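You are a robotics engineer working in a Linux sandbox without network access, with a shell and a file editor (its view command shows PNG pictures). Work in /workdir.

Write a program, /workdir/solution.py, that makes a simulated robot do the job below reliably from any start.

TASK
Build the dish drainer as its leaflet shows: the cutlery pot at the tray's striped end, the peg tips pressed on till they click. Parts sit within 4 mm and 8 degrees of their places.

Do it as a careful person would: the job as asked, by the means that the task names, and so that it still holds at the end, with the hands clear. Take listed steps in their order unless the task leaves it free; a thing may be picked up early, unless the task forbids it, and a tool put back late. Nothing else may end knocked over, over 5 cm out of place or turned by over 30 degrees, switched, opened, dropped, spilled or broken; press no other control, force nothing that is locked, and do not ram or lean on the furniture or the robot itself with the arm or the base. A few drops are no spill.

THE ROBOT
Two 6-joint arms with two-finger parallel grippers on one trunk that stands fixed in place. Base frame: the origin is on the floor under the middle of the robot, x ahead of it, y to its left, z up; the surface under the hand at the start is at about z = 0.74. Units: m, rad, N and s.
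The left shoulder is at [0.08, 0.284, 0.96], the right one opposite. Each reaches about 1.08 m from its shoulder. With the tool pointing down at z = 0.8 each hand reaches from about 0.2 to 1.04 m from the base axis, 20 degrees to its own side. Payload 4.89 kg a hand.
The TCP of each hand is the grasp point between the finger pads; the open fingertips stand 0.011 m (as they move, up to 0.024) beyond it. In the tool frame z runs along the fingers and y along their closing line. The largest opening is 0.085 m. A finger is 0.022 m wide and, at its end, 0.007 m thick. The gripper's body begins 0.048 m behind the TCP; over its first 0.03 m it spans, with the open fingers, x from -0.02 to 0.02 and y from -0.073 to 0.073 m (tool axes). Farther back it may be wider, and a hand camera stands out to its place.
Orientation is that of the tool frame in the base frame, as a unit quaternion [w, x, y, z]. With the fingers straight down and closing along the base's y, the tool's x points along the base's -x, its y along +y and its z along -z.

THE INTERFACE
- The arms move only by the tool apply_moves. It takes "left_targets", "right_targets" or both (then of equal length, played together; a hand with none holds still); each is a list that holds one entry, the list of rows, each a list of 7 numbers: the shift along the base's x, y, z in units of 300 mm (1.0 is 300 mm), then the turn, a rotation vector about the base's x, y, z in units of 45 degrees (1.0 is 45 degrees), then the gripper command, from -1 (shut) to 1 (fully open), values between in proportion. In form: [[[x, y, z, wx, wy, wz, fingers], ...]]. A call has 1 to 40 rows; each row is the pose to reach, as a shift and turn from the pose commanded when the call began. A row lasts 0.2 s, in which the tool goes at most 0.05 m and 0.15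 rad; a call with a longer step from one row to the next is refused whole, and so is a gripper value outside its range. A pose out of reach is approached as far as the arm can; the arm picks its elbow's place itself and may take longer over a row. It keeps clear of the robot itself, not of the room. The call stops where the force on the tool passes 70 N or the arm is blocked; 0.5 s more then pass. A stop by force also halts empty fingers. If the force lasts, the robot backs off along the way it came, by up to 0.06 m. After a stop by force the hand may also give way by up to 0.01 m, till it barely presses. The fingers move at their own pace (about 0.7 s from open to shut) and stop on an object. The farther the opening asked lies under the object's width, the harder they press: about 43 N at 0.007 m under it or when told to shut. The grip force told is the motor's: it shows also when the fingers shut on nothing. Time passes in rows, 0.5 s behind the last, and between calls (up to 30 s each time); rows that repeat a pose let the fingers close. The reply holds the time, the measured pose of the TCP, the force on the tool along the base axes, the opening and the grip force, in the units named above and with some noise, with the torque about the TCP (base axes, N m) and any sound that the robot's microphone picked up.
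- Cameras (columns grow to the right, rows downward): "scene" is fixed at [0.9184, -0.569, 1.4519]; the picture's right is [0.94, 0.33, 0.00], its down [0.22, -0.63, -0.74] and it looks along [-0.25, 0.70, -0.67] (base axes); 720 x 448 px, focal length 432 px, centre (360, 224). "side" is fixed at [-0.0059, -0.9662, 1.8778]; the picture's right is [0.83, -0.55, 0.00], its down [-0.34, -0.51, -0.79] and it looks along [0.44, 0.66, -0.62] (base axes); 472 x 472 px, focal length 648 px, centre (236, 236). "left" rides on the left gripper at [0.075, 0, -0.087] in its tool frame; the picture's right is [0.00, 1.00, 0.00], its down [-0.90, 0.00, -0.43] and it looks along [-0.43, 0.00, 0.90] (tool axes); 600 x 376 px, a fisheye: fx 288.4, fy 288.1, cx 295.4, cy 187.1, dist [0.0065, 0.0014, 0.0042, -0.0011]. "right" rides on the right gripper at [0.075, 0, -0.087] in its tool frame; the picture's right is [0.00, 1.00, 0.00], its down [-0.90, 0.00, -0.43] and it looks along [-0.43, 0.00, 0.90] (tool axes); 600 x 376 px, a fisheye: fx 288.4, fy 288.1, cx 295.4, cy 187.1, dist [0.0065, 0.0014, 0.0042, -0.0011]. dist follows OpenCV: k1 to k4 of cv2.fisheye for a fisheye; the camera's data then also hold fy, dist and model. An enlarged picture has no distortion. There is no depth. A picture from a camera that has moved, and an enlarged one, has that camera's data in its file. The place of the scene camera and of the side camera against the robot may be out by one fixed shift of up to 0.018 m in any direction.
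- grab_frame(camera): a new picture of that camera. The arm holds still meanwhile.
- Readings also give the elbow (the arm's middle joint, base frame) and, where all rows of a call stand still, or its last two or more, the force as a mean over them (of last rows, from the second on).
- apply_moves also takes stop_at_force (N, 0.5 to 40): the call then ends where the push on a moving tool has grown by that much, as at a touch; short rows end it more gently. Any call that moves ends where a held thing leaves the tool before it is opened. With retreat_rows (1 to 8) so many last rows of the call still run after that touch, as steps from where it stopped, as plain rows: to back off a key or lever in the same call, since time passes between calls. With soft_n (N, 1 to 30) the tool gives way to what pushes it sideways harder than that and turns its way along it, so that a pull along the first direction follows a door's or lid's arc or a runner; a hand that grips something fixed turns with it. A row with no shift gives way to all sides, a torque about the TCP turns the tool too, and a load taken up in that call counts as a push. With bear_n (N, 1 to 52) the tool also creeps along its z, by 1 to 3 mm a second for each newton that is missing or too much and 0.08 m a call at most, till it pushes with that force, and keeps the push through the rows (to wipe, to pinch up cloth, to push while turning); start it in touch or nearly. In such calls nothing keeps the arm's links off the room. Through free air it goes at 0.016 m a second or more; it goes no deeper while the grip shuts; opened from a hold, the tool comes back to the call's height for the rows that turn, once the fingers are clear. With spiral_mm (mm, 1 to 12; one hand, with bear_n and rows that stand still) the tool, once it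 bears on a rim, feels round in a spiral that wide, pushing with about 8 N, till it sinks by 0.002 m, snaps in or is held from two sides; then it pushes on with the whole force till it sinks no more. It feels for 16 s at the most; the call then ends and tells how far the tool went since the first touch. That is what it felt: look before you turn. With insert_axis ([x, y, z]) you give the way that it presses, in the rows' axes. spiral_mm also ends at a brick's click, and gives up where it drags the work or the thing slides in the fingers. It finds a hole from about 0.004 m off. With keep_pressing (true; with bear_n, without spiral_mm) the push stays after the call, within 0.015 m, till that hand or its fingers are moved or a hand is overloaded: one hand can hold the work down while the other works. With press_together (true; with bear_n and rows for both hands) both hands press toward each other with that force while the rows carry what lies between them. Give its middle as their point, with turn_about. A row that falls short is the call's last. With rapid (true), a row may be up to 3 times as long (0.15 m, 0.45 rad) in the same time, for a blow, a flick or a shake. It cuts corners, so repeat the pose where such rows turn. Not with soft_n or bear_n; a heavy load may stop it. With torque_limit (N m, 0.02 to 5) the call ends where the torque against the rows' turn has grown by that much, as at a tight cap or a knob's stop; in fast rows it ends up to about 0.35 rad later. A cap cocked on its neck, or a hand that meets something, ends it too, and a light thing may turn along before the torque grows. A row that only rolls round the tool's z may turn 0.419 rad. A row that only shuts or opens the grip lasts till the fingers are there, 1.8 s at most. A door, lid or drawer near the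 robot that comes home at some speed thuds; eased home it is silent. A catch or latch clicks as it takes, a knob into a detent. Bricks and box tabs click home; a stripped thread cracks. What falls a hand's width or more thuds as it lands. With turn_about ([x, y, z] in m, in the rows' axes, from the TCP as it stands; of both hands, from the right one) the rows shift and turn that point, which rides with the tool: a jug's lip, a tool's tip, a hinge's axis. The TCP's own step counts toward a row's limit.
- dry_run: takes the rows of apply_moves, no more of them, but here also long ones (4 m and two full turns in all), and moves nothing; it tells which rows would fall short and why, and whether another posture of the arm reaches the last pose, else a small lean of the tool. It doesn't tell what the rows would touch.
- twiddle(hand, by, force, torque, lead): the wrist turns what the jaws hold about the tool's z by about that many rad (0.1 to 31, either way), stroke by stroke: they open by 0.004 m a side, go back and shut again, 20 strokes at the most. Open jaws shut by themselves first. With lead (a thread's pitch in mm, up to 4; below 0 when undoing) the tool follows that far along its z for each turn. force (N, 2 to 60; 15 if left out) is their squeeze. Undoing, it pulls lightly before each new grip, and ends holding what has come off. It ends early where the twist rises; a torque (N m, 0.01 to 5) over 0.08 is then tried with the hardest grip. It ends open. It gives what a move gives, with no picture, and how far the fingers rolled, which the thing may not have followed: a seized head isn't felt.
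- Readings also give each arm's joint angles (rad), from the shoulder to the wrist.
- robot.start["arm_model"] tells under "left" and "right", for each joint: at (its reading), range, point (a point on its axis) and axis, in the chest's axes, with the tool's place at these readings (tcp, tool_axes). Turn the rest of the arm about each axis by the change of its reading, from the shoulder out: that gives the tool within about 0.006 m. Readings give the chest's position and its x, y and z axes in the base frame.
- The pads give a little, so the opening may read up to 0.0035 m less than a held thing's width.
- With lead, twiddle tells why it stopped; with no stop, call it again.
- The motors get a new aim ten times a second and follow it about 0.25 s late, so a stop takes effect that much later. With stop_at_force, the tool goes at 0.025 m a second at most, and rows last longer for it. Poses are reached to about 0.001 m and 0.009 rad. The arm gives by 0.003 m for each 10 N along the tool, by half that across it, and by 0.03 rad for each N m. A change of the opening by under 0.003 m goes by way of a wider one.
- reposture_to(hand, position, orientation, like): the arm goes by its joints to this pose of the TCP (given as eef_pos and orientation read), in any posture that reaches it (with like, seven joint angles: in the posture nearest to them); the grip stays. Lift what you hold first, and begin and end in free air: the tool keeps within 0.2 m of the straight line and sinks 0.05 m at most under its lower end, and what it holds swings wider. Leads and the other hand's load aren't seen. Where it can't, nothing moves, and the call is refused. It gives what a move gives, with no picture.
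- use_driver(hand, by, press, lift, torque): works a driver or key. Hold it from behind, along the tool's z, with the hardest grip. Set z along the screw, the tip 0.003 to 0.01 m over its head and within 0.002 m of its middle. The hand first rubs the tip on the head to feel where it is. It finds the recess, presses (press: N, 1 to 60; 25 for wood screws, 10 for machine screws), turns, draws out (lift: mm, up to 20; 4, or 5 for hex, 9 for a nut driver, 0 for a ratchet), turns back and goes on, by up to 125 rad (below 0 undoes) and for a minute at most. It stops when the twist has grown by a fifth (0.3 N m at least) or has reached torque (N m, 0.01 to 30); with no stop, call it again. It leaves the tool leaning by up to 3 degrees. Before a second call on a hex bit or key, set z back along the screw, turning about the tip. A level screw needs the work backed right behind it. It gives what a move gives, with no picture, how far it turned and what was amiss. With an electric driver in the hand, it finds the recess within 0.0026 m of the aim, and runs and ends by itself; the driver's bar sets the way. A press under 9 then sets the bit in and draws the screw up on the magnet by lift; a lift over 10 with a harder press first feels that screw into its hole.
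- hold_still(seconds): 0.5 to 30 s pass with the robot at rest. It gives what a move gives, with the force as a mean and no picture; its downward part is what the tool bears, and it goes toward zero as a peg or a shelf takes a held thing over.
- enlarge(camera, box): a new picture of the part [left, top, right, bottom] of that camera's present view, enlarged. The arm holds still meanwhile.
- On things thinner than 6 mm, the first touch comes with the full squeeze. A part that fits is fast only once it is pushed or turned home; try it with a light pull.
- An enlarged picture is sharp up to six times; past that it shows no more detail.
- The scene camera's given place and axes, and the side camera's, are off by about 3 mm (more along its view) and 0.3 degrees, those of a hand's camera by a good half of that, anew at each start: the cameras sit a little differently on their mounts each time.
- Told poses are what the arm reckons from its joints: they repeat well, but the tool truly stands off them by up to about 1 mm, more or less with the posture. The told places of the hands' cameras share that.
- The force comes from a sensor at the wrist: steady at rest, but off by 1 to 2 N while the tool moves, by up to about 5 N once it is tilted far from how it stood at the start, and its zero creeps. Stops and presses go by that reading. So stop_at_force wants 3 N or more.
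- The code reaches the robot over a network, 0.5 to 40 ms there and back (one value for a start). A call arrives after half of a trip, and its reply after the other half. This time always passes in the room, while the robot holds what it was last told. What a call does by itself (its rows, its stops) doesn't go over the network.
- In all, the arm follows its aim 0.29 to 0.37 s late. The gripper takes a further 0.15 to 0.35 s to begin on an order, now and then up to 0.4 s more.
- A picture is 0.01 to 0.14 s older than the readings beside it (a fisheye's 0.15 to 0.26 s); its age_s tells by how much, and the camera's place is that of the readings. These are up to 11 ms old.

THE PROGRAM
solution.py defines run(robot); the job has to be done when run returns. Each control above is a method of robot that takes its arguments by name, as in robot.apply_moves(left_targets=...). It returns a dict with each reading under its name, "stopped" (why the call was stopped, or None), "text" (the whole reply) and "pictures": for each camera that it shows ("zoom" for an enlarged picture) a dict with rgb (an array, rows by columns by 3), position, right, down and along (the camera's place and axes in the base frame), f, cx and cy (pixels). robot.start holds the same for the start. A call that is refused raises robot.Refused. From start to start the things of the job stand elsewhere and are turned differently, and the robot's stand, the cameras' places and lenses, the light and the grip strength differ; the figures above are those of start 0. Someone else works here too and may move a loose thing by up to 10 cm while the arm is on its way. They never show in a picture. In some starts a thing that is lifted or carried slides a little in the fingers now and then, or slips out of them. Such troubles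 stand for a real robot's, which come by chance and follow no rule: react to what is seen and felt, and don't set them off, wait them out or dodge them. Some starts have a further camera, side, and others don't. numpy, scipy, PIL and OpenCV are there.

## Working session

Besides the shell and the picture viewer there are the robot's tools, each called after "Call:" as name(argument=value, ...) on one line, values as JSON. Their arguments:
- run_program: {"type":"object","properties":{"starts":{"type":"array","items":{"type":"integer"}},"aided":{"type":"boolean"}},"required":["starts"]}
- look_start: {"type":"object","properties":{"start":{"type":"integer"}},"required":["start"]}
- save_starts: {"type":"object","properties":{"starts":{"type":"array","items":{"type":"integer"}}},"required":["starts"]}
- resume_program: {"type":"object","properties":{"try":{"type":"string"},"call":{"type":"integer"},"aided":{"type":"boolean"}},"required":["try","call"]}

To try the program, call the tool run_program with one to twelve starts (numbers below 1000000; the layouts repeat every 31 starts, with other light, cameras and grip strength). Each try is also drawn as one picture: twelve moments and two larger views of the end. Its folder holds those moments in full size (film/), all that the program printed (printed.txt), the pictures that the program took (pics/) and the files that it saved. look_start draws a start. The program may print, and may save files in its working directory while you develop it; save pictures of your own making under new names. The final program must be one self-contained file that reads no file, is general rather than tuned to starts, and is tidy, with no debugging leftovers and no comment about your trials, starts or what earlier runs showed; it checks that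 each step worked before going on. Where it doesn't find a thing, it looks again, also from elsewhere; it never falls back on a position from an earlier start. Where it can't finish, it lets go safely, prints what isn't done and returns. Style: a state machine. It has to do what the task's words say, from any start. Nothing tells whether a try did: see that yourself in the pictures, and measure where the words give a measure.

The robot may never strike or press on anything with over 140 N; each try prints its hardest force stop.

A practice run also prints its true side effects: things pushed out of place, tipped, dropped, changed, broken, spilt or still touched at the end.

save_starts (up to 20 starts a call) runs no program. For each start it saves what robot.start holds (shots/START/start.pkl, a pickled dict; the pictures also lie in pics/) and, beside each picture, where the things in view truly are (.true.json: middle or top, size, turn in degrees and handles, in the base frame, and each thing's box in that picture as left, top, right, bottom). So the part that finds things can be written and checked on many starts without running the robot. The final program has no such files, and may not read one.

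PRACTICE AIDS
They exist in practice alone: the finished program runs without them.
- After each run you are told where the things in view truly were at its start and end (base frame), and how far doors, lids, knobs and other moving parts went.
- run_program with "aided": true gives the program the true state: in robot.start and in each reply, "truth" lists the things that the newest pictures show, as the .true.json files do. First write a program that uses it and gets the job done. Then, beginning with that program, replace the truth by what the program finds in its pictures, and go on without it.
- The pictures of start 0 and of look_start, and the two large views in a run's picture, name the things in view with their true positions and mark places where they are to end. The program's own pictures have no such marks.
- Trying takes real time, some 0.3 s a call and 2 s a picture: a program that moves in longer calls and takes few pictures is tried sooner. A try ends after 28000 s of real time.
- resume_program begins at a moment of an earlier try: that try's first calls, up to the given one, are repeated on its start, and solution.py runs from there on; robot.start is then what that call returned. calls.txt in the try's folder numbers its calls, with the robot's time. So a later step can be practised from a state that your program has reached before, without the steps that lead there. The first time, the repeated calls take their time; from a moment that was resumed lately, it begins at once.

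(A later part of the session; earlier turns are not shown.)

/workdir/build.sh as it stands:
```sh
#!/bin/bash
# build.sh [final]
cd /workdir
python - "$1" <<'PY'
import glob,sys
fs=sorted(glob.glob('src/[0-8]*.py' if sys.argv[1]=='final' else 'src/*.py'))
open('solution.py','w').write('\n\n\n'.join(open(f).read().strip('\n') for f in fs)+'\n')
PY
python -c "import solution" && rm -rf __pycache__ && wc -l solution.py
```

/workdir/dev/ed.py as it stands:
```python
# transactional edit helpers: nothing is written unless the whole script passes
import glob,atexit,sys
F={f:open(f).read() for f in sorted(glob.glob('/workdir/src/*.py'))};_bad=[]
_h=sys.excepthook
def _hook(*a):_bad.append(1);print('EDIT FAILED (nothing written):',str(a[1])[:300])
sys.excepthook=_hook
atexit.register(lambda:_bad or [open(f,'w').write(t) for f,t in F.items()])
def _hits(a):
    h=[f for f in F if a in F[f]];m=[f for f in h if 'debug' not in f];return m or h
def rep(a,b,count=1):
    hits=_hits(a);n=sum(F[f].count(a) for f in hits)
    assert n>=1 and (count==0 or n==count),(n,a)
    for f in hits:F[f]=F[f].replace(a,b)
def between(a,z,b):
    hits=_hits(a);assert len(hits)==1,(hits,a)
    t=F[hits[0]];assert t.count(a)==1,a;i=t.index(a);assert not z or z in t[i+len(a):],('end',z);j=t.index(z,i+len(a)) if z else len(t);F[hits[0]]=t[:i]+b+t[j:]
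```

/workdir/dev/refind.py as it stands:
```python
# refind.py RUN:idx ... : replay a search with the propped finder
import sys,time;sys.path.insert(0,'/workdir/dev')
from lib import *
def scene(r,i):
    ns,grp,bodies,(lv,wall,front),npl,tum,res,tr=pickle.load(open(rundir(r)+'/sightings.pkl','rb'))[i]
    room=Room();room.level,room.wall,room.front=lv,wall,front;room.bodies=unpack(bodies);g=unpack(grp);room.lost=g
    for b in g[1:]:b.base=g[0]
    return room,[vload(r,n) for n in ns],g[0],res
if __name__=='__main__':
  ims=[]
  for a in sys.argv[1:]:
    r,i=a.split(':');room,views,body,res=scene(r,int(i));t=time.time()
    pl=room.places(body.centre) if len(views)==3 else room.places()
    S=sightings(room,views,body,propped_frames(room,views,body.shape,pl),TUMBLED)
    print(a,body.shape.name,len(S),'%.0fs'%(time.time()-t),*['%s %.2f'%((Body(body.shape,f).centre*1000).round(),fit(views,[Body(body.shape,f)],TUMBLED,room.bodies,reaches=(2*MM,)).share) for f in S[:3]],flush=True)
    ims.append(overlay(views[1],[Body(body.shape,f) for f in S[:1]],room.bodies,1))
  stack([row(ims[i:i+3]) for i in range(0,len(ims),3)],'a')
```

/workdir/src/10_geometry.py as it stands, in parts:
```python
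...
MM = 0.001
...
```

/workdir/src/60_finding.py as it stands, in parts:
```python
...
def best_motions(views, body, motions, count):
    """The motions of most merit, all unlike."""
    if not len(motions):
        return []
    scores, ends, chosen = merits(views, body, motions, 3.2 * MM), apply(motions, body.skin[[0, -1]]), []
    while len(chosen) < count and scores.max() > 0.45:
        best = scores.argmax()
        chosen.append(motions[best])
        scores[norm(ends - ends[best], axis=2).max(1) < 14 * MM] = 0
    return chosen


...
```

```bash
cd /workdir/dev; export OMP_NUM_THREADS=1; python - <<'E'
from ed import *
rep('''        scores[norm(ends - ends[best], axis=2).max(1) < 14 * MM] = 0
''','''        scores[norm(ends - ends[best], axis=2).max(1) < 14 * MM] = 0
        scores[norm((ends - ends[best]).mean(1), axis=1) < 0.05] *= 0.94
''')
rep('''"""The motions of most merit, all unlike."""''','''"""The motions of most merit, all unlike and not too many to one place."""''')
E
(timeout 570 python bench.py 0 divider '01[235]' > /tmp/b0 & timeout 570 python bench.py 1 divider '01[235]' >/tmp/b1; wait); cat /tmp/b0 /tmp/b1
```

```text
012/1:11 div 0>0 27s; 012/10:10 div 0>0 23s; 012/12:10 div 0>0 27s; 012/12:14 div 0>0 25s; 012/14:15 div ->0 38s; 012/20:11 div 0>0 35s; 012/6:10 div 0>0 36s; 012/6:12 div 0>0 25s; 012/6:14 div 0>0 36s; 012/8:11 div 0>0 27s; 013/12:9 div 0>0 26s; 013/14:10 div 0>0 30s; 013/14:12 div 0>0 33s; 013/14:14 div 0>0 25s; 013/16:10 div 0>0 30s; 013/19:13 div 0>0 25s; 013/27:11 div 0>0 38s; 013/3:16 div 0>0 26s; 013/3:18 div ->0 23s; 012/10:9 div 0>0 19s; 012/12:9 div 0>0 22s; 012/12:11 div 0>0 26s; 012/14:14 div 0>0 27s; 012/2:10 div 0>0 38s; 012/5:10 div ->- 40s; 012/6:11 div 0>0 34s; 012/6:13 div 0>0 27s; 012/7:11 div 0>3 27s; 013/0:10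 div 0>0 30s; 013/13:13 div 0>0 32s; 013/14:11 div 0>0 30s; 013/14:13 div 0>0 34s; 013/14:15 div 1>0 26s; 013/19:12 div 0>0 27s; 013/27:10 div 0>0 26s; 013/3:15 div 0>0 27s; 013/3:17 div ->0 27s; 013/3:19 div ->0 27s; 
```

```bash
cd /workdir/dev; export OMP_NUM_THREADS=1; (timeout 570 python bench.py 0 divider,tip '015_start(10|15|2|21|24):' > /tmp/b0 & timeout 570 python bench.py 1 divider,tip '015_start(10|15|2|21|24):' >/tmp/b1; wait); cat /tmp/b0 /tmp/b1; cat sim.py | head -80
```

```text
015/10:10 tip 0>0 22s; 015/10:13 div ->0 26s; 015/15:10 tip 7>3 31s; 015/15:12 div 0>0 45s; 015/2:9 tip 0>0 29s; 015/2:12 tip 4>- 27s; 015/21:11 tip ->- 30s; 015/24:10 div ->- 33s; 015/10:11 div ->0 28s; 015/15:9 tip 3>0 24s; 015/15:11 tip ->- 31s; 015/15:13 div ->- 33s; 015/2:10 tip ->0 28s; 015/21:9 tip ->- 32s; 015/24:9 tip 0>0 29s; 015/24:12 div ->- 33s; # offline planning check on true layouts (no robot, no pictures)
import sys,time;sys.path.insert(0,'/workdir/dev')
from lib import *
W=pickle.load(open('dev/walls.pkl','rb'))
class Fake:
    Refused=KeyError
    def __init__(s,st):s.start=st
    def grab_frame(s,camera):return s.start
def sim(s,perturb=None):
    st=pickle.load(open(f'shots/{s}/start.pkl','rb'));j=Job(Fake(st));R=j.room;B=true_bodies(truth(s));R.lost=[]
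    blk=[b for b in B if b.shape is BLOCK][0]
    for b in B:
        if b.shape is TRAY:j.tray.frame=b.frame;b=j.tray
        if b.shape in(SHORT_PEG,LONG_PEG,DIVIDER):b.base=blk
        R.bodies.append(b)
    tip=R.all(TIP)[0];R.bodies.append(Body(TIP,shifted(tip.frame,(-0.05,-0.05,0))))
    R.wall,R.front,L=W[s]
    if s in(1,13):R.front={1:0.22,13:0.3}[s]
    if s in(1,6,20,23,28):L=pose((R.front+0.62,0.1,0.74))
    if s==8:R.front=0.33
    R.bodies.append(Body(LEAFLET,L));o=[];t0=time.time()
    if perturb:perturb(R)
    def go(h,g):
        w=R.route(h,g);P=h.posture(np.array(w))
        if (P.stretch>0.812).any() or (abs(P.roll)>3.0).any():o.append('!reach')
        h.tool=g
        if h.load:h.load.frame=g@h.hold
    for h in(j.left,j.right):h.tool=downward(PARKING*(1,h.side,1))
    try:
      for it in range(30):
        if j.choose()!=j.approach:break
        p=j.plan;h=p.hand;part=j.part;tilt=angle(p.pick[:3,2],-Z)/DEG
        if part is j.tray:o.append('tray%s'%((p.goal-part.frame)[:2,3]*100).round())
        elif tilt>1 or (j.errand==j.set_aside) or p.cost>1.4:o.append('%s%s:%s%.0f°c%.0f'%('RELAY ' if (j.errand==j.set_aside) else '',part.shape.name[:4],h.name[0],tilt,p.cost))
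        h.opening=h.width=p.grip.opening;go(h,p.pick@pose(-STANDOFF*Z));hold=p.hold
        if part is not j.tray:
            part.base=None;h.load,h.hold=part,hold;h.opening=0;h.width=p.grip.width;h.tool=shifted(p.pick,0.03*Z);go(h,shifted(p.goal,((0 if (j.errand==j.set_aside) else j.seat.entry)+0.025)*Z)@inv(hold));h.load=None
            if not (j.errand==j.set_aside):j.seat.part=part;part.base=j.tray
        R.move(part,(part.shape.fallen(p.goal) if j.errand==j.set_aside else p.goal)@inv(part.frame));h.tool=p.goal@inv(hold)@pose(-STANDOFF*Z)
    except Setback as e:o.append('FAIL %s (%s)'%(e,j.part.shape.name))
    print(s,sum(bool(x.part) for x in j.seats),*o,'%.0fs'%(time.time()-t0),flush=True)
if __name__=='__main__':
    for s in eval(sys.argv[1]):sim(s)
```

```bash
cd /workdir; export OMP_NUM_THREADS=1; ./build.sh; cp -r src dev/bak/src_016; (python dev/sim.py "range(0,31,2)" > /tmp/s0 & python dev/sim.py "range(1,31,2)" > /tmp/s1; wait); cat /tmp/s0 /tmp/s1 | sort -n | awk '{printf "%s:%s ", $1, $2} /FAIL|!reach/{print}'; grep -n "^FORCE" solution.py
```

```text
2076 solution.py
0:16 1:16 2:16 3:16 4:16 5:16 6:16 7:16 8:16 9:16 10:16 11:16 12:16 13:16 14:16 15:16 16:16 17:16 18:16 19:16 20:16 21:16 22:16 23:16 24:16 25:16 26:16 27:16 28:16 29:16 30:16 2057:FORCE = {}
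```

Call:
run_program(starts=[41,42,43,44,45,46,47,48,49,50,51,52])

```text
start 41: the program ran to its end; ended at 663 s after 388 calls; force stops 0; side effects: none; picture: runs/016_start41/film.png
truly, at the start (base frame, m): enamel drainer tray middle [0.884, 0.05, 0.747], turned -96.0 degrees; notched bearer middle [0.952, 0.415, 0.754], turned -90.0 degrees; drilled rail middle [0.706, 0.255, 0.753], turned -3.0 degrees; notched bearer middle [0.681, 0.491, 0.754], turned -122.0 degrees; drilled rail middle [0.868, 0.34, 0.753], turned 3.0 degrees; short peg middle [0.752, -0.158, 0.784], turned -90.0 degrees; short peg middle [0.752, -0.206, 0.784], turned -90.0 degrees; short peg middle [0.802, -0.158, 0.784], turned -90.0 degrees; short peg middle [0.802, -0.206, 0.784], turned -90.0 degrees; short peg middle [0.852, -0.158, 0.784], turned -90.0 degrees; short peg middle [0.852, -0.206, 0.784], turned -90.0 degrees; long peg middle [0.902, -0.158, 0.806], turned -90.0 degrees; long peg middle [0.902, -0.206, 0.806], turned -90.0 degrees; cutlery pot middle [0.842, -0.33, 0.782], turned -1.0 degrees; pot divider middle [0.957, -0.182, 0.793], turned -90.0 degrees; peg tip middle [0.652, -0.236, 0.749], turned -26.0 degrees
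truly, at the end (base frame, m): enamel drainer tray middle [0.607, 0.041, 0.747], turned -95.0 degrees; notched bearer middle [0.599, -0.063, 0.758], turned 85.0 degrees; drilled rail middle [0.558, 0.046, 0.769], turned -95.0 degrees; notched bearer middle [0.616, 0.146, 0.758], turned 85.0 degrees; drilled rail middle [0.657, 0.037, 0.769], turned -95.0 degrees; short peg middle [0.56, 0.075, 0.806], turned -75.0 degrees; short peg middle [0.66, 0.067, 0.806], turned -61.0 degrees; short peg middle [0.564, 0.12, 0.806], turned -75.0 degrees; short peg middle [0.663, 0.112, 0.806], turned -60.0 degrees; short peg middle [0.568, 0.165, 0.806], turned -60.0 degrees; short peg middle [0.667, 0.157, 0.806], turned -60.0 degrees; long peg middle [0.554, 0.001, 0.828], turned -75.0 degrees; long peg middle [0.654, -0.008, 0.828], turned -60.0 degrees; cutlery pot middle [0.602, -0.034, 0.824], turned -94.0 degrees; pot divider middle [0.601, -0.051, 0.837], turned -94.0 degrees; peg tip middle [0.554, 0.001, 0.889], turned 5.0 degrees

seated 16 calls 388 1209s {'grab': 112, 'appl': 846, 'enla': 126}

start 42: the program ran to its end; ended at 633 s after 386 calls; force stops 0; side effects: none; picture: runs/016_start42/film.png
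truly, at the start (base frame, m): enamel drainer tray middle [0.732, 0.156, 0.747], turned -137.0 degrees; notched bearer middle [0.676, 0.533, 0.754], turned 76.0 degrees; drilled rail middle [0.741, 0.371, 0.753], turned 6.0 degrees; notched bearer middle [0.771, 0.647, 0.754], turned -100.0 degrees; drilled rail middle [0.689, 0.451, 0.753], turned -171.0 degrees; short peg middle [0.652, -0.058, 0.784], turned -90.0 degrees; short peg middle [0.652, -0.106, 0.784], turned -90.0 degrees; short peg middle [0.702, -0.058, 0.784], turned -90.0 degrees; short peg middle [0.702, -0.106, 0.784], turned -90.0 degrees; short peg middle [0.752, -0.058, 0.784], turned -90.0 degrees; short peg middle [0.752, -0.106, 0.784], turned -90.0 degrees; long peg middle [0.802, -0.058, 0.806], turned -90.0 degrees; long peg middle [0.802, -0.106, 0.806], turned -90.0 degrees; cutlery pot middle [0.875, -0.205, 0.782], turned -79.0 degrees; pot divider middle [0.857, -0.082, 0.793], turned -90.0 degrees; peg tip middle [0.593, -0.146, 0.749], turned 139.0 degrees
truly, at the end (base frame, m): enamel drainer tray middle [0.532, 0.114, 0.747], turned -137.0 degrees; notched bearer middle [0.609, 0.186, 0.758], turned 43.0 degrees; drilled rail middle [0.499, 0.151, 0.769], turned -138.0 degrees; notched bearer middle [0.455, 0.043, 0.758], turned -137.0 degrees; drilled rail middle [0.566, 0.077, 0.769], turned -137.0 degrees; short peg middle [0.521, 0.172, 0.806], turned -60.0 degrees; short peg middle [0.588, 0.098, 0.806], turned -74.0 degrees; short peg middle [0.554, 0.202, 0.806], turned -60.0 degrees; short peg middle [0.621, 0.128, 0.806], turned -75.0 degrees; short peg middle [0.587, 0.233, 0.806], turned -60.0 degrees; short peg middle [0.654, 0.159, 0.806], turned -75.0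 degrees; long peg middle [0.466, 0.121, 0.828], turned -61.0 degrees; long peg middle [0.533, 0.047, 0.828], turned -74.0 degrees; cutlery pot middle [0.478, 0.063, 0.824], turned -137.0 degrees; pot divider middle [0.466, 0.052, 0.837], turned -137.0 degrees; peg tip middle [0.466, 0.121, 0.889], turned 168.0 degrees

seated 16 calls 386 1216s {'grab': 113, 'appl': 863, 'enla': 121}

start 43: the program ran to its end; ended at 645 s after 384 calls; force stops 0; side effects: none; picture: runs/016_start43/film.png
truly, at the start (base frame, m): enamel drainer tray middle [0.79, 0.078, 0.747], turned -158.0 degrees; notched bearer middle [0.678, 0.389, 0.754], turned -85.0 degrees; drilled rail middle [0.849, 0.276, 0.753], turned 6.0 degrees; notched bearer middle [0.821, 0.46, 0.754], turned -90.0 degrees; drilled rail middle [0.833, 0.342, 0.753], turned 180.0 degrees; short peg middle [0.702, -0.158, 0.784], turned -90.0 degrees; short peg middle [0.702, -0.206, 0.784], turned -90.0 degrees; short peg middle [0.752, -0.158, 0.784], turned -90.0 degrees; short peg middle [0.752, -0.206, 0.784], turned -90.0 degrees; short peg middle [0.802, -0.158, 0.784], turned -90.0 degrees; short peg middle [0.802, -0.206, 0.784], turned -90.0 degrees; long peg middle [0.852, -0.158, 0.806], turned -90.0 degrees; long peg middle [0.852, -0.206, 0.806], turned -90.0 degrees; cutlery pot middle [0.802, -0.306, 0.782], turned 130.0 degrees; pot divider middle [0.907, -0.182, 0.793], turned -90.0 degrees; peg tip middle [0.535, -0.216, 0.749], turned -55.0 degrees
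truly, at the end (base frame, m): enamel drainer tray middle [0.631, -0.001, 0.747], turned -158.0 degrees; notched bearer middle [0.728, 0.039, 0.758], turned -157.0 degrees; drilled rail middle [0.612, 0.045, 0.769], turned -158.0 degrees; notched bearer middle [0.534, -0.041, 0.758], turned -158.0 degrees; drilled rail middle [0.65, -0.047, 0.769], turned -158.0 degrees; short peg middle [0.64, 0.057, 0.806], turned -75.0 degrees; short peg middle [0.678, -0.036, 0.806], turned -75.0 degrees; short peg middle [0.682, 0.074, 0.806], turned -75.0 degrees; short peg middle [0.72, -0.019, 0.806], turned -75.0 degrees; short peg middle [0.723, 0.091, 0.806], turned -76.0 degrees; short peg middle [0.761, -0.002, 0.806], turned -75.0 degrees; long peg middle [0.57, 0.028, 0.828], turned -76.0 degrees; long peg middle [0.609, -0.065, 0.828], turned -75.0 degrees; cutlery pot middle [0.561, -0.029, 0.824], turned -157.0 degrees; pot divider middle [0.546, -0.036, 0.837], turned -157.0 degrees; peg tip middle [0.57, 0.028, 0.889], turned -40.0 degrees

seated 16 calls 384 1154s {'grab': 110, 'appl': 818, 'enla': 130}

start 44: the program ran to its end; ended at 636 s after 383 calls; force stops 0; side effects: none; picture: runs/016_start44/film.png
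truly, at the start (base frame, m): enamel drainer tray middle [0.674, 0.063, 0.747], turned 32.0 degrees; notched bearer middle [0.649, 0.44, 0.754], turned -70.0 degrees; drilled rail middle [0.766, 0.266, 0.753], turned -3.0 degrees; notched bearer middle [0.849, 0.457, 0.754], turned 175.0 degrees; drilled rail middle [0.772, 0.32, 0.753], turned 0.0 degrees; short peg middle [0.652, -0.158, 0.784], turned -90.0 degrees; short peg middle [0.652, -0.206, 0.784], turned -90.0 degrees; short peg middle [0.702, -0.158, 0.784], turned -90.0 degrees; short peg middle [0.702, -0.206, 0.784], turned -90.0 degrees; short peg middle [0.752, -0.158, 0.784], turned -90.0 degrees; short peg middle [0.752, -0.206, 0.784], turned -90.0 degrees; long peg middle [0.802, -0.158, 0.806], turned -90.0 degrees; long peg middle [0.802, -0.206, 0.806], turned -90.0 degrees; cutlery pot middle [0.811, -0.338, 0.782], turned 94.0 degrees; pot divider middle [0.857, -0.182, 0.793], turned -90.0 degrees; peg tip middle [0.566, -0.173, 0.749], turned 5.0 degrees
truly, at the end (base frame, m): enamel drainer tray middle [0.653, 0.033, 0.747], turned 32.0 degrees; notched bearer middle [0.564, -0.023, 0.758], turned -148.0 degrees; drilled rail middle [0.68, -0.01, 0.769], turned 32.0 degrees; notched bearer middle [0.742, 0.088, 0.758], turned 32.0 degrees; drilled rail middle [0.627, 0.074, 0.769], turned 32.0 degrees; short peg middle [0.655, -0.026, 0.806], turned -75.0 degrees; short peg middle [0.601, 0.058, 0.806], turned -75.0 degrees; short peg middle [0.617, -0.05, 0.806], turned -90.0 degrees; short peg middle [0.563, 0.034, 0.806], turned -60.0 degrees; short peg middle [0.579, -0.074, 0.806], turned -90.0 degrees; short peg middle [0.525, 0.01, 0.806], turned -60.0 degrees; long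 peg middle [0.718, 0.014, 0.828], turned -75.0 degrees; long peg middle [0.665, 0.098, 0.828], turned -60.0 degrees; cutlery pot middle [0.717, 0.073, 0.824], turned 32.0 degrees; pot divider middle [0.731, 0.082, 0.837], turned -148.0 degrees; peg tip middle [0.718, 0.014, 0.889], turned 20.0 degrees

seated 16 calls 383 1151s {'grab': 113, 'appl': 813, 'enla': 123}

start 45: the program ran to its end; ended at 649 s after 386 calls; force stops 0; side effects: none; picture: runs/016_start45/film.png
truly, at the start (base frame, m): enamel drainer tray middle [0.78, 0.035, 0.747], turned -171.0 degrees; notched bearer middle [0.852, 0.392, 0.754], turned -91.0 degrees; drilled rail middle [0.764, 0.229, 0.753], turned 6.0 degrees; notched bearer middle [0.871, 0.462, 0.754], turned 85.0 degrees; drilled rail middle [0.867, 0.323, 0.753], turned 171.0 degrees; short peg middle [0.752, -0.158, 0.784], turned -90.0 degrees; short peg middle [0.752, -0.206, 0.784], turned -90.0 degrees; short peg middle [0.802, -0.158, 0.784], turned -90.0 degrees; short peg middle [0.802, -0.206, 0.784], turned -90.0 degrees; short peg middle [0.852, -0.158, 0.784], turned -90.0 degrees; short peg middle [0.852, -0.206, 0.784], turned -90.0 degrees; long peg middle [0.902, -0.158, 0.806], turned -90.0 degrees; long peg middle [0.902, -0.206, 0.806], turned -90.0 degrees; cutlery pot middle [0.869, -0.321, 0.782], turned -73.0 degrees; pot divider middle [0.957, -0.182, 0.793], turned -90.0 degrees; peg tip middle [0.706, -0.238, 0.749], turned -173.0 degrees
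truly, at the end (base frame, m): enamel drainer tray middle [0.64, -0.014, 0.747], turned -171.0 degrees; notched bearer middle [0.744, 0.003, 0.758], turned -171.0 degrees; drilled rail middle [0.633, 0.035, 0.769], turned -171.0 degrees; notched bearer middle [0.537, -0.031, 0.758], turned 9.0 degrees; drilled rail middle [0.648, -0.063, 0.769], turned -171.0 degrees; short peg middle [0.663, 0.04, 0.806], turned -75.0 degrees; short peg middle [0.678, -0.059, 0.806], turned -75.0 degrees; short peg middle [0.707, 0.047, 0.806], turned -75.0 degrees; short peg middle [0.722, -0.052, 0.806], turned -75.0 degrees; short peg middle [0.751, 0.054, 0.806], turned -75.0 degrees; short peg middle [0.767, -0.045, 0.806], turned -75.0 degrees; long peg middle [0.589, 0.028, 0.828], turned -74.0 degrees; long peg middle [0.604, -0.07, 0.828], turned -75.0 degrees; cutlery pot middle [0.566, -0.025, 0.824], turned -171.0 degrees; pot divider middle [0.55, -0.028, 0.837], turned 9.0 degrees; peg tip middle [0.589, 0.028, 0.889], turned -143.0 degrees

seated 16 calls 386 1162s {'grab': 110, 'appl': 839, 'enla': 113}

start 46: the program ran to its end; ended at 691 s after 397 calls; force stops 0; side effects: none; picture: runs/016_start46/film.png
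truly, at the start (base frame, m): enamel drainer tray middle [0.785, 0.051, 0.747], turned -96.0 degrees; notched bearer middle [0.557, 0.223, 0.754], turned 74.0 degrees; drilled rail middle [0.537, 0.022, 0.753], turned -135.0 degrees; notched bearer middle [0.762, 0.471, 0.754], turned -66.0 degrees; drilled rail middle [0.657, 0.359, 0.753], turned -9.0 degrees; short peg middle [0.652, -0.158, 0.784], turned -90.0 degrees; short peg middle [0.652, -0.206, 0.784], turned -90.0 degrees; short peg middle [0.702, -0.158, 0.784], turned -90.0 degrees; short peg middle [0.702, -0.206, 0.784], turned -90.0 degrees; short peg middle [0.752, -0.158, 0.784], turned -90.0 degrees; short peg middle [0.752, -0.206, 0.784], turned -90.0 degrees; long peg middle [0.802, -0.158, 0.806], turned -90.0 degrees; long peg middle [0.802, -0.206, 0.806], turned -90.0 degrees; cutlery pot middle [0.807, -0.308, 0.782], turned 73.0 degrees; pot divider middle [0.857, -0.182, 0.793], turned -90.0 degrees; peg tip middle [0.581, -0.176, 0.749], turned 57.0 degrees
truly, at the end (base frame, m): enamel drainer tray middle [0.599, 0.05, 0.747], turned -92.0 degrees; notched bearer middle [0.603, 0.155, 0.758], turned 89.0 degrees; drilled rail middle [0.551, 0.051, 0.769], turned -91.0 degrees; notched bearer middle [0.598, -0.055, 0.758], turned -91.0 degrees; drilled rail middle [0.65, 0.049, 0.769], turned -91.0 degrees; short peg middle [0.551, 0.081, 0.806], turned -60.0 degrees; short peg middle [0.651, 0.078, 0.806], turned -60.0 degrees; short peg middle [0.552, 0.126, 0.806], turned -74.0 degrees; short peg middle [0.652, 0.123, 0.806], turned -61.0 degrees; short peg middle [0.554, 0.171, 0.806], turned -60.0 degrees; short peg middle [0.653, 0.168, 0.806], turned -60.0 degrees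; long peg middle [0.55, 0.006, 0.828], turned -74.0 degrees; long peg middle [0.65, 0.004, 0.828], turned -60.0 degrees; cutlery pot middle [0.6, -0.026, 0.824], turned -91.0 degrees; pot divider middle [0.6, -0.042, 0.837], turned -91.0 degrees; peg tip middle [0.55, 0.006, 0.889], turned 73.0 degrees

seated 16 calls 397 1244s {'grab': 117, 'appl': 871, 'enla': 130}

start 47: the program ran to its end; ended at 705 s after 406 calls; force stops 0; side effects: none; picture: runs/016_start47/film.png
truly, at the start (base frame, m): enamel drainer tray middle [0.68, 0.13, 0.747], turned -161.0 degrees; notched bearer middle [0.781, 0.51, 0.754], turned -82.0 degrees; drilled rail middle [0.686, 0.361, 0.753], turned -1.0 degrees; notched bearer middle [0.587, 0.536, 0.754], turned 136.0 degrees; drilled rail middle [0.674, 0.305, 0.753], turned -2.0 degrees; short peg middle [0.652, -0.058, 0.784], turned -90.0 degrees; short peg middle [0.652, -0.106, 0.784], turned -90.0 degrees; short peg middle [0.702, -0.058, 0.784], turned -90.0 degrees; short peg middle [0.702, -0.106, 0.784], turned -90.0 degrees; short peg middle [0.752, -0.058, 0.784], turned -90.0 degrees; short peg middle [0.752, -0.106, 0.784], turned -90.0 degrees; long peg middle [0.802, -0.058, 0.806], turned -90.0 degrees; long peg middle [0.802, -0.106, 0.806], turned -90.0 degrees; cutlery pot middle [0.731, -0.225, 0.782], turned 113.0 degrees; pot divider middle [0.857, -0.082, 0.793], turned -90.0 degrees; peg tip middle [0.509, -0.052, 0.749], turned -158.0 degrees
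truly, at the end (base frame, m): enamel drainer tray middle [0.54, 0.1, 0.747], turned -160.0 degrees; notched bearer middle [0.441, 0.064, 0.758], turned -160.0 degrees; drilled rail middle [0.558, 0.052, 0.769], turned -160.0 degrees; notched bearer middle [0.639, 0.135, 0.758], turned 19.0 degrees; drilled rail middle [0.524, 0.147, 0.769], turned -161.0 degrees; short peg middle [0.552, 0.157, 0.806], turned -60.0 degrees; short peg middle [0.586, 0.062, 0.806], turned -75.0 degrees; short peg middle [0.594, 0.171, 0.806], turned -60.0 degrees; short peg middle [0.628, 0.078, 0.806], turned -75.0 degrees; short peg middle [0.637, 0.187, 0.806], turned -75.0 degrees; short peg middle [0.671, 0.093, 0.806], turned -75.0 degrees; long peg middle [0.481, 0.132, 0.828], turned -60.0 degrees; long peg middle [0.515, 0.037, 0.828], turned -75.0 degrees; cutlery pot middle [0.47, 0.074, 0.824], turned -160.0 degrees; pot divider middle [0.454, 0.069, 0.837], turned -160.0 degrees; peg tip middle [0.481, 0.132, 0.889], turned -173.0 degrees
approach: the rail is not where it should be.
seated 16 calls 406 1384s {'grab': 125, 'appl': 933, 'enla': 130}

start 48: the program ran to its end; ended at 655 s after 396 calls; force stops 0; side effects: none; picture: runs/016_start48/film.png
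truly, at the start (base frame, m): enamel drainer tray middle [0.881, 0.032, 0.747], turned -143.0 degrees; notched bearer middle [0.749, 0.439, 0.754], turned 106.0 degrees; drilled rail middle [0.871, 0.238, 0.753], turned 0.0 degrees; notched bearer middle [0.762, 0.521, 0.754], turned 84.0 degrees; drilled rail middle [0.797, 0.328, 0.753], turned 173.0 degrees; short peg middle [0.752, -0.158, 0.784], turned -90.0 degrees; short peg middle [0.752, -0.206, 0.784], turned -90.0 degrees; short peg middle [0.802, -0.158, 0.784], turned -90.0 degrees; short peg middle [0.802, -0.206, 0.784], turned -90.0 degrees; short peg middle [0.852, -0.158, 0.784], turned -90.0 degrees; short peg middle [0.852, -0.206, 0.784], turned -90.0 degrees; long peg middle [0.902, -0.158, 0.806], turned -90.0 degrees; long peg middle [0.902, -0.206, 0.806], turned -90.0 degrees; cutlery pot middle [0.93, -0.319, 0.782], turned 1.0 degrees; pot divider middle [0.957, -0.182, 0.793], turned -90.0 degrees; peg tip middle [0.621, -0.104, 0.749], turned -58.0 degrees
truly, at the end (base frame, m): enamel drainer tray middle [0.74, 0.032, 0.747], turned -144.0 degrees; notched bearer middle [0.825, 0.093, 0.758], turned -144.0 degrees; drilled rail middle [0.77, -0.009, 0.769], turned -144.0 degrees; notched bearer middle [0.656, -0.031, 0.758], turned 36.0 degrees; drilled rail middle [0.711, 0.071, 0.769], turned -144.0 degrees; short peg middle [0.735, 0.089, 0.806], turned -75.0 degrees; short peg middle [0.795, 0.009, 0.806], turned -75.0 degrees; short peg middle [0.771, 0.116, 0.806], turned -75.0 degrees; short peg middle [0.831, 0.035, 0.806], turned -75.0 degrees; short peg middle [0.808, 0.142, 0.806], turned -76.0 degrees; short peg middle [0.868, 0.062, 0.806], turned -60.0 degrees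; long peg middle [0.675, 0.045, 0.828], turned -74.0 degrees; long peg middle [0.734, -0.036, 0.828], turned -75.0 degrees; cutlery pot middle [0.679, -0.013, 0.824], turned -145.0 degrees; pot divider middle [0.667, -0.022, 0.837], turned -145.0 degrees; peg tip middle [0.675, 0.045, 0.889], turned -57.0 degrees
insert: the short peg stopped +14 mm from its seat.
seated 16 calls 396 1187s {'grab': 111, 'appl': 835, 'enla': 129}

start 49: the program ran to its end; ended at 1004 s after 529 calls; force stops 0; side effects: none; picture: runs/016_start49/film.png
truly, at the start (base frame, m): enamel drainer tray middle [0.804, 0.112, 0.747], turned -21.0 degrees; notched bearer middle [0.922, 0.475, 0.754], turned -94.0 degrees; drilled rail middle [0.76, 0.371, 0.753], turned -6.0 degrees; notched bearer middle [0.71, 0.55, 0.754], turned 53.0 degrees; drilled rail middle [0.784, 0.302, 0.753], turned 176.0 degrees; short peg middle [0.702, -0.058, 0.784], turned -90.0 degrees; short peg middle [0.702, -0.106, 0.784], turned -90.0 degrees; short peg middle [0.752, -0.058, 0.784], turned -90.0 degrees; short peg middle [0.752, -0.106, 0.784], turned -90.0 degrees; short peg middle [0.802, -0.058, 0.784], turned -90.0 degrees; short peg middle [0.802, -0.106, 0.784], turned -90.0 degrees; long peg middle [0.852, -0.058, 0.806], turned -90.0 degrees; long peg middle [0.852, -0.106, 0.806], turned -90.0 degrees; cutlery pot middle [0.939, -0.199, 0.782], turned -111.0 degrees; pot divider middle [0.907, -0.082, 0.793], turned -90.0 degrees; peg tip middle [0.598, -0.104, 0.749], turned 59.0 degrees
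truly, at the end (base frame, m): enamel drainer tray middle [0.625, 0.111, 0.747], turned -22.0 degrees; notched bearer middle [0.723, 0.073, 0.758], turned -22.0 degrees; drilled rail middle [0.607, 0.065, 0.769], turned -21.0 degrees; notched bearer middle [0.528, 0.15, 0.758], turned 158.0 degrees; drilled rail middle [0.644, 0.158, 0.769], turned -21.0 degrees; short peg middle [0.579, 0.076, 0.806], turned -74.0 degrees; short peg middle [0.616, 0.169, 0.806], turned -75.0 degrees; short peg middle [0.537, 0.092, 0.806], turned -76.0 degrees; short peg middle [0.575, 0.185, 0.806], turned -60.0 degrees; short peg middle [0.495, 0.109, 0.806], turned -57.0 degrees; short peg middle [0.533, 0.202, 0.806], turned -60.0 degrees; long peg middle [0.649, 0.048, 0.828], turned -72.0 degrees; long peg middle [0.686, 0.141, 0.828], turned -75.0 degrees; cutlery pot middle [0.697, 0.083, 0.824], turned -22.0 degrees; pot divider middle [0.713, 0.077, 0.837], turned 157.0 degrees; peg tip middle [0.649, 0.048, 0.889], turned 73.0 degrees
grasp: the fingers did not get the bearer.
approach: the bearer is not where it should be.
carry: the tray is not where it should be.
seated 16 calls 529 1748s {'grab': 145, 'appl': 1206, 'enla': 150}

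start 50: the program ran to its end; ended at 692 s after 403 calls; force stops 0; side effects: none; picture: runs/016_start50/film.png
truly, at the start (base frame, m): enamel drainer tray middle [0.81, 0.145, 0.747], turned -85.0 degrees; notched bearer middle [0.756, 0.449, 0.754], turned -93.0 degrees; drilled rail middle [0.958, 0.102, 0.753], turned 85.0 degrees; notched bearer middle [0.822, 0.531, 0.754], turned -80.0 degrees; drilled rail middle [0.799, 0.344, 0.753], turned -3.0 degrees; short peg middle [0.702, -0.108, 0.784], turned -90.0 degrees; short peg middle [0.702, -0.156, 0.784], turned -90.0 degrees; short peg middle [0.752, -0.108, 0.784], turned -90.0 degrees; short peg middle [0.752, -0.156, 0.784], turned -90.0 degrees; short peg middle [0.802, -0.108, 0.784], turned -90.0 degrees; short peg middle [0.802, -0.156, 0.784], turned -90.0 degrees; long peg middle [0.852, -0.108, 0.806], turned -90.0 degrees; long peg middle [0.852, -0.156, 0.806], turned -90.0 degrees; cutlery pot middle [0.799, -0.276, 0.782], turned -174.0 degrees; pot divider middle [0.907, -0.132, 0.793], turned -90.0 degrees; peg tip middle [0.608, -0.167, 0.749], turned 31.0 degrees
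truly, at the end (base frame, m): enamel drainer tray middle [0.592, 0.077, 0.747], turned -84.0 degrees; notched bearer middle [0.582, 0.181, 0.758], turned -84.0 degrees; drilled rail middle [0.642, 0.081, 0.769], turned -85.0 degrees; notched bearer middle [0.602, -0.028, 0.758], turned 95.0 degrees; drilled rail middle [0.542, 0.072, 0.769], turned -84.0 degrees; short peg middle [0.54, 0.102, 0.806], turned -60.0 degrees; short peg middle [0.639, 0.112, 0.806], turned -60.0 degrees; short peg middle [0.535, 0.147, 0.806], turned -60.0 degrees; short peg middle [0.635, 0.156, 0.806], turned -75.0 degrees; short peg middle [0.531, 0.191, 0.806], turned -60.0 degrees; short peg middle [0.631, 0.201, 0.806], turned -60.0 degrees; long peg middle [0.547, 0.028, 0.828], turned -74.0 degrees; long peg middle [0.647, 0.036, 0.828], turned -74.0 degrees; cutlery pot middle [0.599, 0.001, 0.824], turned -85.0 degrees; pot divider middle [0.601, -0.015, 0.837], turned -85.0 degrees; peg tip middle [0.547, 0.028, 0.889], turned 46.0 degrees

seated 16 calls 403 1296s {'grab': 121, 'appl': 931, 'enla': 129}

start 51: the program ran to its end; ended at 653 s after 385 calls; force stops 0; side effects: none; picture: runs/016_start51/film.png
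truly, at the start (base frame, m): enamel drainer tray middle [0.681, 0.031, 0.747], turned -169.0 degrees; notched bearer middle [0.5, 0.536, 0.754], turned -76.0 degrees; drilled rail middle [0.504, 0.273, 0.753], turned 3.0 degrees; notched bearer middle [0.695, 0.42, 0.754], turned -101.0 degrees; drilled rail middle [0.563, 0.199, 0.753], turned -177.0 degrees; short peg middle [0.552, -0.158, 0.784], turned -90.0 degrees; short peg middle [0.552, -0.206, 0.784], turned -90.0 degrees; short peg middle [0.602, -0.158, 0.784], turned -90.0 degrees; short peg middle [0.602, -0.206, 0.784], turned -90.0 degrees; short peg middle [0.652, -0.158, 0.784], turned -90.0 degrees; short peg middle [0.652, -0.206, 0.784], turned -90.0 degrees; long peg middle [0.702, -0.158, 0.806], turned -90.0 degrees; long peg middle [0.702, -0.206, 0.806], turned -90.0 degrees; cutlery pot middle [0.759, -0.303, 0.782], turned 60.0 degrees; pot divider middle [0.757, -0.182, 0.793], turned -90.0 degrees; peg tip middle [0.478, -0.252, 0.749], turned -2.0 degrees
truly, at the end (base frame, m): enamel drainer tray middle [0.621, 0.011, 0.747], turned -169.0 degrees; notched bearer middle [0.725, 0.029, 0.758], turned -169.0 degrees; drilled rail middle [0.631, -0.039, 0.769], turned -170.0 degrees; notched bearer middle [0.518, -0.009, 0.758], turned -169.0 degrees; drilled rail middle [0.611, 0.059, 0.769], turned -170.0 degrees; short peg middle [0.641, 0.065, 0.806], turned -75.0 degrees; short peg middle [0.66, -0.034, 0.806], turned -90.0 degrees; short peg middle [0.685, 0.072, 0.806], turned -76.0 degrees; short peg middle [0.705, -0.026, 0.806], turned -90.0 degrees; short peg middle [0.729, 0.08, 0.806], turned -75.0 degrees; short peg middle [0.749, -0.017, 0.806], turned -90.0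 degrees; long peg middle [0.567, 0.051, 0.828], turned -75.0 degrees; long peg middle [0.586, -0.048, 0.828], turned -60.0 degrees; cutlery pot middle [0.547, -0.004, 0.824], turned -169.0 degrees; pot divider middle [0.531, -0.007, 0.837], turned -169.0 degrees; peg tip middle [0.567, 0.051, 0.889], turned 28.0 degrees

seated 16 calls 385 1250s {'grab': 116, 'appl': 887, 'enla': 113}

start 52: the program ran to its end; ended at 747 s after 420 calls; force stops 0; side effects: none; picture: runs/016_start52/film.png
truly, at the start (base frame, m): enamel drainer tray middle [0.793, 0.065, 0.747], turned -82.0 degrees; notched bearer middle [0.865, 0.375, 0.754], turned 74.0 degrees; drilled rail middle [0.78, 0.273, 0.753], turned -1.0 degrees; notched bearer middle [0.555, 0.354, 0.754], turned -2.0 degrees; drilled rail middle [0.574, 0.091, 0.753], turned -87.0 degrees; short peg middle [0.652, -0.158, 0.784], turned -90.0 degrees; short peg middle [0.652, -0.206, 0.784], turned -90.0 degrees; short peg middle [0.702, -0.158, 0.784], turned -90.0 degrees; short peg middle [0.702, -0.206, 0.784], turned -90.0 degrees; short peg middle [0.752, -0.158, 0.784], turned -90.0 degrees; short peg middle [0.752, -0.206, 0.784], turned -90.0 degrees; long peg middle [0.802, -0.158, 0.806], turned -90.0 degrees; long peg middle [0.802, -0.206, 0.806], turned -90.0 degrees; cutlery pot middle [0.977, -0.349, 0.782], turned -97.0 degrees; pot divider middle [0.857, -0.182, 0.793], turned -90.0 degrees; peg tip middle [0.726, -0.337, 0.749], turned -81.0 degrees
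truly, at the end (base frame, m): enamel drainer tray middle [0.62, 0.055, 0.747], turned -80.0 degrees; notched bearer middle [0.639, -0.048, 0.758], turned 101.0 degrees; drilled rail middle [0.668, 0.064, 0.769], turned -79.0 degrees; notched bearer middle [0.6, 0.158, 0.758], turned -80.0 degrees; drilled rail middle [0.57, 0.046, 0.769], turned -79.0 degrees; short peg middle [0.565, 0.075, 0.806], turned -58.0 degrees; short peg middle [0.663, 0.094, 0.806], turned -60.0 degrees; short peg middle [0.556, 0.119, 0.806], turned -75.0 degrees; short peg middle [0.655, 0.138, 0.806], turned -60.0 degrees; short peg middle [0.548, 0.164, 0.806], turned -58.0 degrees; short peg middle [0.646, 0.182, 0.806], turned -38.0 degrees; long peg middle [0.578, 0.002, 0.828], turned -75.0 degrees; long peg middle [0.677, 0.02, 0.828], turned -60.0 degrees; cutlery pot middle [0.633, -0.019, 0.824], turned -80.0 degrees; pot divider middle [0.637, -0.035, 0.837], turned -80.0 degrees; peg tip middle [0.677, 0.02, 0.889], turned -51.0 degrees
approach: the rail is not where it should be.
seated 16 calls 420 1369s {'grab': 118, 'appl': 928, 'enla': 132}
```

```bash
cd /workdir/runs; for s in 41 42 43 44 45 46 47 48 49 50 51 52; do echo -n "$s:$(grep -c 'heard.*snap' 016_start$s/log.txt) "; done; echo; grep -n -B14 -A22 "stopped +14" 016_start48/log.txt | cut -c1-190; echo ======; grep -n -B12 -A6 "PRINT Setback" 016_start49/log.txt | cut -c1-190
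```

```text
41:2 42:2 43:2 44:2 45:2 46:2 47:2 48:2 49:2 50:2 51:2 52:2 
399-     c299 t504 r n4  [ 803.1 -158.2  858. ] F [ 0.   0.3 -0.2] w24.8 g0
400-     c300 t506 r n8 stop_a=8 [ 802.4 -157.5  827.7] F [0.1 0.4 0.2] w24.8 g0
401-     c301 t508 r n4  [ 802.3 -157.5  827.6] F [0.3 0.3 0.5] w12.0 g23
402-     c302 t510 r n7  [ 802.5 -157.7  857.7] F [-0.1  0.1 -0.7] w12.0 g23
403-CARRY short peg
404-     c303 t515 r n21  [751.8 135.8 886.7] F [ 0.2  0.2 -0.1] w12.0 g22
405-   track#82 v103 short peg(1) share 0.93 n86 d[0.5 0.  0.7] t[-0.2 -0.2  0. ] -> [752.3 135.5 803.9] r[-0.2 -0.1 -0.3]
406-   track#83 v105 tray(7) share 0.92 n606 d[ 0.6  0.3 -0.1] t[0.  0.  0.1] -> [740.9  32.3 740.8] r[-144.    0.   -0.]
407-   track#84 v105 rail(1) share 1.00 n146 d[ 0.  -0.2  0. ] t[0. 0. 0.] -> [711.5  71.6 756.8] r[-143.8    0.    -0. ]
408-INSERT short peg
409-     c307 t517 r n5  [771.7 115.2 885.6] F [-0.1  0.2 -0.7] w12.0 g23
410-     c308 t519 r n5 stop_a=7 [772.1 115.9 869. ] F [-0.2  0.2 -0.1] w12.0 g23
411-     c309 t521 r n7 stop_a=7 [772.  115.6 864. ] F [-0.3 -0.4  6.3] w12.0 g23
412-     c310 t523 r n6  [770.9 116.  881.7] F [ 0.2  0.  -0.4] w12.0 g23
413:PRINT Setback in insert: the short peg stopped +14 mm from its seat.
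414-RECOVER short peg
415-RESUME short peg
416-CARRY short peg
417-     c311 t526 r n8  [777.   85.5 885.5] F [ 0.5 -0.5 -0.2] w12.0 g23
418-   track#85 v106 short peg(1) share 0.89 n88 d[ 0.1  0.2 -0.2] t[0.  0.1 0. ] -> [777.2  85.6 802.4] r[ 0.3  0.2 -0.2]
419-   track#86 v108 tray(7) share 0.95 n506 d[-0.4 -0.  -0.1] t[-0. -0.  0.] -> [740.5  32.2 740.8] r[-144.    0.   -0.]
420-   track#87 v108 rail(1) share 1.00 n123 d[ 0.1 -0.   0. ] t[ 0.  -0.   0.2] -> [711.2  71.5 756.7] r[-143.6    0.    -0. ]
421-INSERT short peg
422-     c315 t528 r n5  [770.6 115.4 885.5] F [ 0.5  0.4 -0.6] w12.0 g23
423-     c316 t529 r n4 stop_a=7 [770.7 115.4 870.2] F [ 0.2 -0.2  0.1] w12.0 g23
424-     c317 t531 r n7 stop_a=7 [771.  115.7 859.9] F [0.4 0.5 0.2] w12.0 g23
425-     c318 t533 r n6 stop_a=10 [771.3 115.9 849.6] F [0.6 0.2 2.2] w12.0 g22
426-     c319 t534 r n4 bear_n=9 [771.3 115.9 849.5] F [-0.3 -0.6  9.5] w12.0 g22
427-     c320 t537 r n4  [771.3 115.9 849.6] F [ 0.3  0.3 -0.2] w24.8 g0
428-     c321 t538 r n6  [771.4 115.9 894.7] F [ 0.6  0.3 -0.5] w24.8 g0
429-CHECK short peg
430-   track#88 v110 tray(7) share 0.98 n523 d[ 0.4 -0.  -0.3] t[-0. -0.  0.] -> [740.9  32.2 740.5] r[-144.    0.    0.]
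431-   track#89 v110 short peg(1) share 0.95 n180 d[-0.2  0.2 -0. ] t[-0.1 -0.1 -0. ] -> [771.8 116.1 766.5] r[ 0.  -0.1 -0.1]
432-   OFF [-0.1  0.2 -0. ] r[ 0.  -0.1 -0.1]
433-CHOOSE 
434-   plan short peg right cost 1.0 grip [ 0.  0. 55.] tilt 0 carry 0.3s goal [831.4  34.8 766.4] r[0. 0. 0.]
435-APPROACH short peg
======
47-CHOOSE 
48-   plan bearer left cost 1.9 grip [ 0.  0. 19.] tilt 10 carry 0.0s goal [527.6 149.1 745.5] r[68.4  0.   0. ]
49-APPROACH bearer
50-     c41 t99 l n22  [719.7 543.5 823.6] F [-0.3 -0.9 -0.2] w34.7 g0
51-   track#2 v18 bearer(1) share 0.92 n304 d[ 0.2 -1.5  0.5] t[-0.  -0.   0.2] -> [711.2 549.2 741. ] r[142.5   0.   -0. ]
52-GRASP bearer
53-     c44 t101 l n4  [718.  544.5 804.9] F [-0.2 -0.9  0.6] w34.7 g0
54-     c45 t103 l n8 stop_a=8 [712.9 547.1 774.5] F [-0.1 -0.7  0.3] w34.7 g0
55-     c46 t105 l n4  [712.9 547.1 774.4] F [ 0.3 -1.   0.8] w22.1 g36
56-     c47 t107 l n7  [712.9 547.5 804.4] F [-0.3 -0.8 -0.9] w22.1 g36
57-CARRY bearer
58-     c48 t109 l n22  [692.2 516.8 833.4] F [ 0.1  1.2 -0.8] w0.0 g29 stopped in row 7 (left hand): the held thing left the tool; the commanded pose is now the measured one
59:PRINT Setback in carry: the bearer has slipped out of the fingers.
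60-RECOVER bearer
61-     c49 t112 l n4  [693.2 517.9 835. ] F [-0.5 -0.5  0. ] w12.9 g0
62-     c50 t114 l n6  [699.1 513.7 883.8] F [-0.2 -0.3 -0.3] w12.9 g0
63-RESUME bearer
64-SEARCH bearer
65-     c51 t117 l n12  [745.7 487.8 961.1] F [ 0.  -0.5 -0.5] w12.9 g0
--
120-     c95 t236 l n6  [538.3 509.2 808.3] F [ 0.6 -0.2  0.3] w85.1 g0
121-   track#12 v36 bearer(1) share 0.98 n324 d[ 0.1 -0.3  0.7] t[ 0.1 -0.1 -0.3] -> [510.1 492.9 752.1] r[119.7  -0.   89.8]
122-CHOOSE 
123-   plan bearer left cost 21.7 grip [ 0.   0.  27.5] tilt 33 set_aside 1.9s goal [522.  500.  744.5] r[90.  0.  0.]
124-APPROACH bearer
125-     c98 t243 l n22  [557.4 509.7 810.2] F [-0.7 -0.7  0.5] w85.1 g0
126-     c99 t246 l n13  [564.8 509.6 811.7] F [-1.1 -0.9  1.4] w85.1 g0
127-   track#13 v38 bearer(1) share 0.83 n376 d[-0.1 -0.2 -0.3] t[-0.3  0.2  0.1] -> [510.1 492.7 751.9] r[119.8   0.1  90.1]
128-GRASP bearer
129-     c102 t248 l n4  [553.7 508.2 794.4] F [-1.1 -0.4  0.6] w85.1 g0
130-     c103 t250 l n8 stop_a=8 [537.3 506.8 769.5] F [-0.9 -1.1  1.1] w85.1 g0
131-     c104 t253 l n4  [537.3 507.2 769.2] F [-0.7 -0.6  1.2] w0.0 g29
132:PRINT Setback in grasp: the fingers did not get the bearer.
133-RECOVER bearer
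134-     c105 t255 l n4  [537.3 507.2 769.1] F [-0.9 -0.6  1.1] w12.9 g0
135-     c106 t257 l n6  [564.7 510.2 811.1] F [-0.7 -1.4  0.8] w12.9 g0
136-RESUME bearer
137-CHOOSE 
138-   plan bearer left cost 24.1 grip [ 0.   0.  27.5] tilt 33 set_aside 2.4s goal [522.  500.  744.5] r[90.  0.  0.]
139-APPROACH bearer
140-     c107 t263 l n8  [565.  509.2 811. ] F [-0.9 -0.5  1.2] w85.1 g0
141-   track#14 v40 bearer(1) None
142:PRINT Setback in approach: the bearer is not where it should be.
143-RECOVER bearer
144-     c110 t266 l n4  [564.9 509.2 811. ] F [-1.1 -0.7  0.9] w85.1 g0
145-     c111 t268 l n6  [592.1 512.1 853.1] F [-1.  -0.5  1.1] w85.1 g0
146-RESUME bearer
147-SEARCH bearer
148-     c112 t273 l n22  [567.2 514.5 942.2] F [-0.1 -0.8  0.3] w85.1 g0
--
187-     c145 t370 l n17  [519.  479.1 802.1] F [-1.  -1.3  1.4] w85.1 g0
188-   track#22 v55 bearer(1) share 0.90 n381 d[ 0.  -0.1 -0.3] t[ 0.1  0.4 -0.1] -> [470.4 506.9 752. ] r[59.9 -0.  90. ]
189-GRASP bearer
190-     c148 t372 l n4  [510.2 483.7 784.6] F [-1.3 -0.9  1.5] w85.1 g0
191-     c149 t374 l n8 stop_a=8 [497.2 491.6 759.2] F [-1.3 -2.2  1.4] w85.1 g0
192-     c150 t377 l n4  [497.1 492.  759.4] F [ 0.4 -2.3  4.4] w72.8 g36
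193-     c151 t379 l n7  [496.4 491.8 788.5] F [-1.7 -1.   0.5] w72.8 g36
194-CARRY bearer
195-     c152 t384 l n22  [526.9 267.  867.4] F [-1.8 -1.9  1.3] w72.8 g36
196-     c153 t388 l n15  [544.1 141.2 911.1] F [-2.1 -2.3  1.6] w72.8 g35
197-   track#23 v56 bearer(1) share 0.99 n92 d[-0.5  0.3 -4.6] t[0.1 0.1 0.1] -> [537.4 144.  875.8] r[68.4 -0.1  0.2]
198-   track#24 v58 tray(1) None
199:PRINT Setback in carry: the tray is not where it should be.
200-RECOVER bearer
201-RESUME bearer
202-SEARCH bearer
203-     c157 t392 l n18  [725.4  94.9 960.6] F [ 0.  -1.5 -0.8] w72.8 g36
204-     c159 t396 l n12  [615.1  -4.2 960.1] F [ 0.3 -1.3 -0.6] w72.8 g36
205-     c161 t399 l n13  [815.3  -4.2 961.1] F [ 0.2 -1.5 -0.5] w72.8 g35
```

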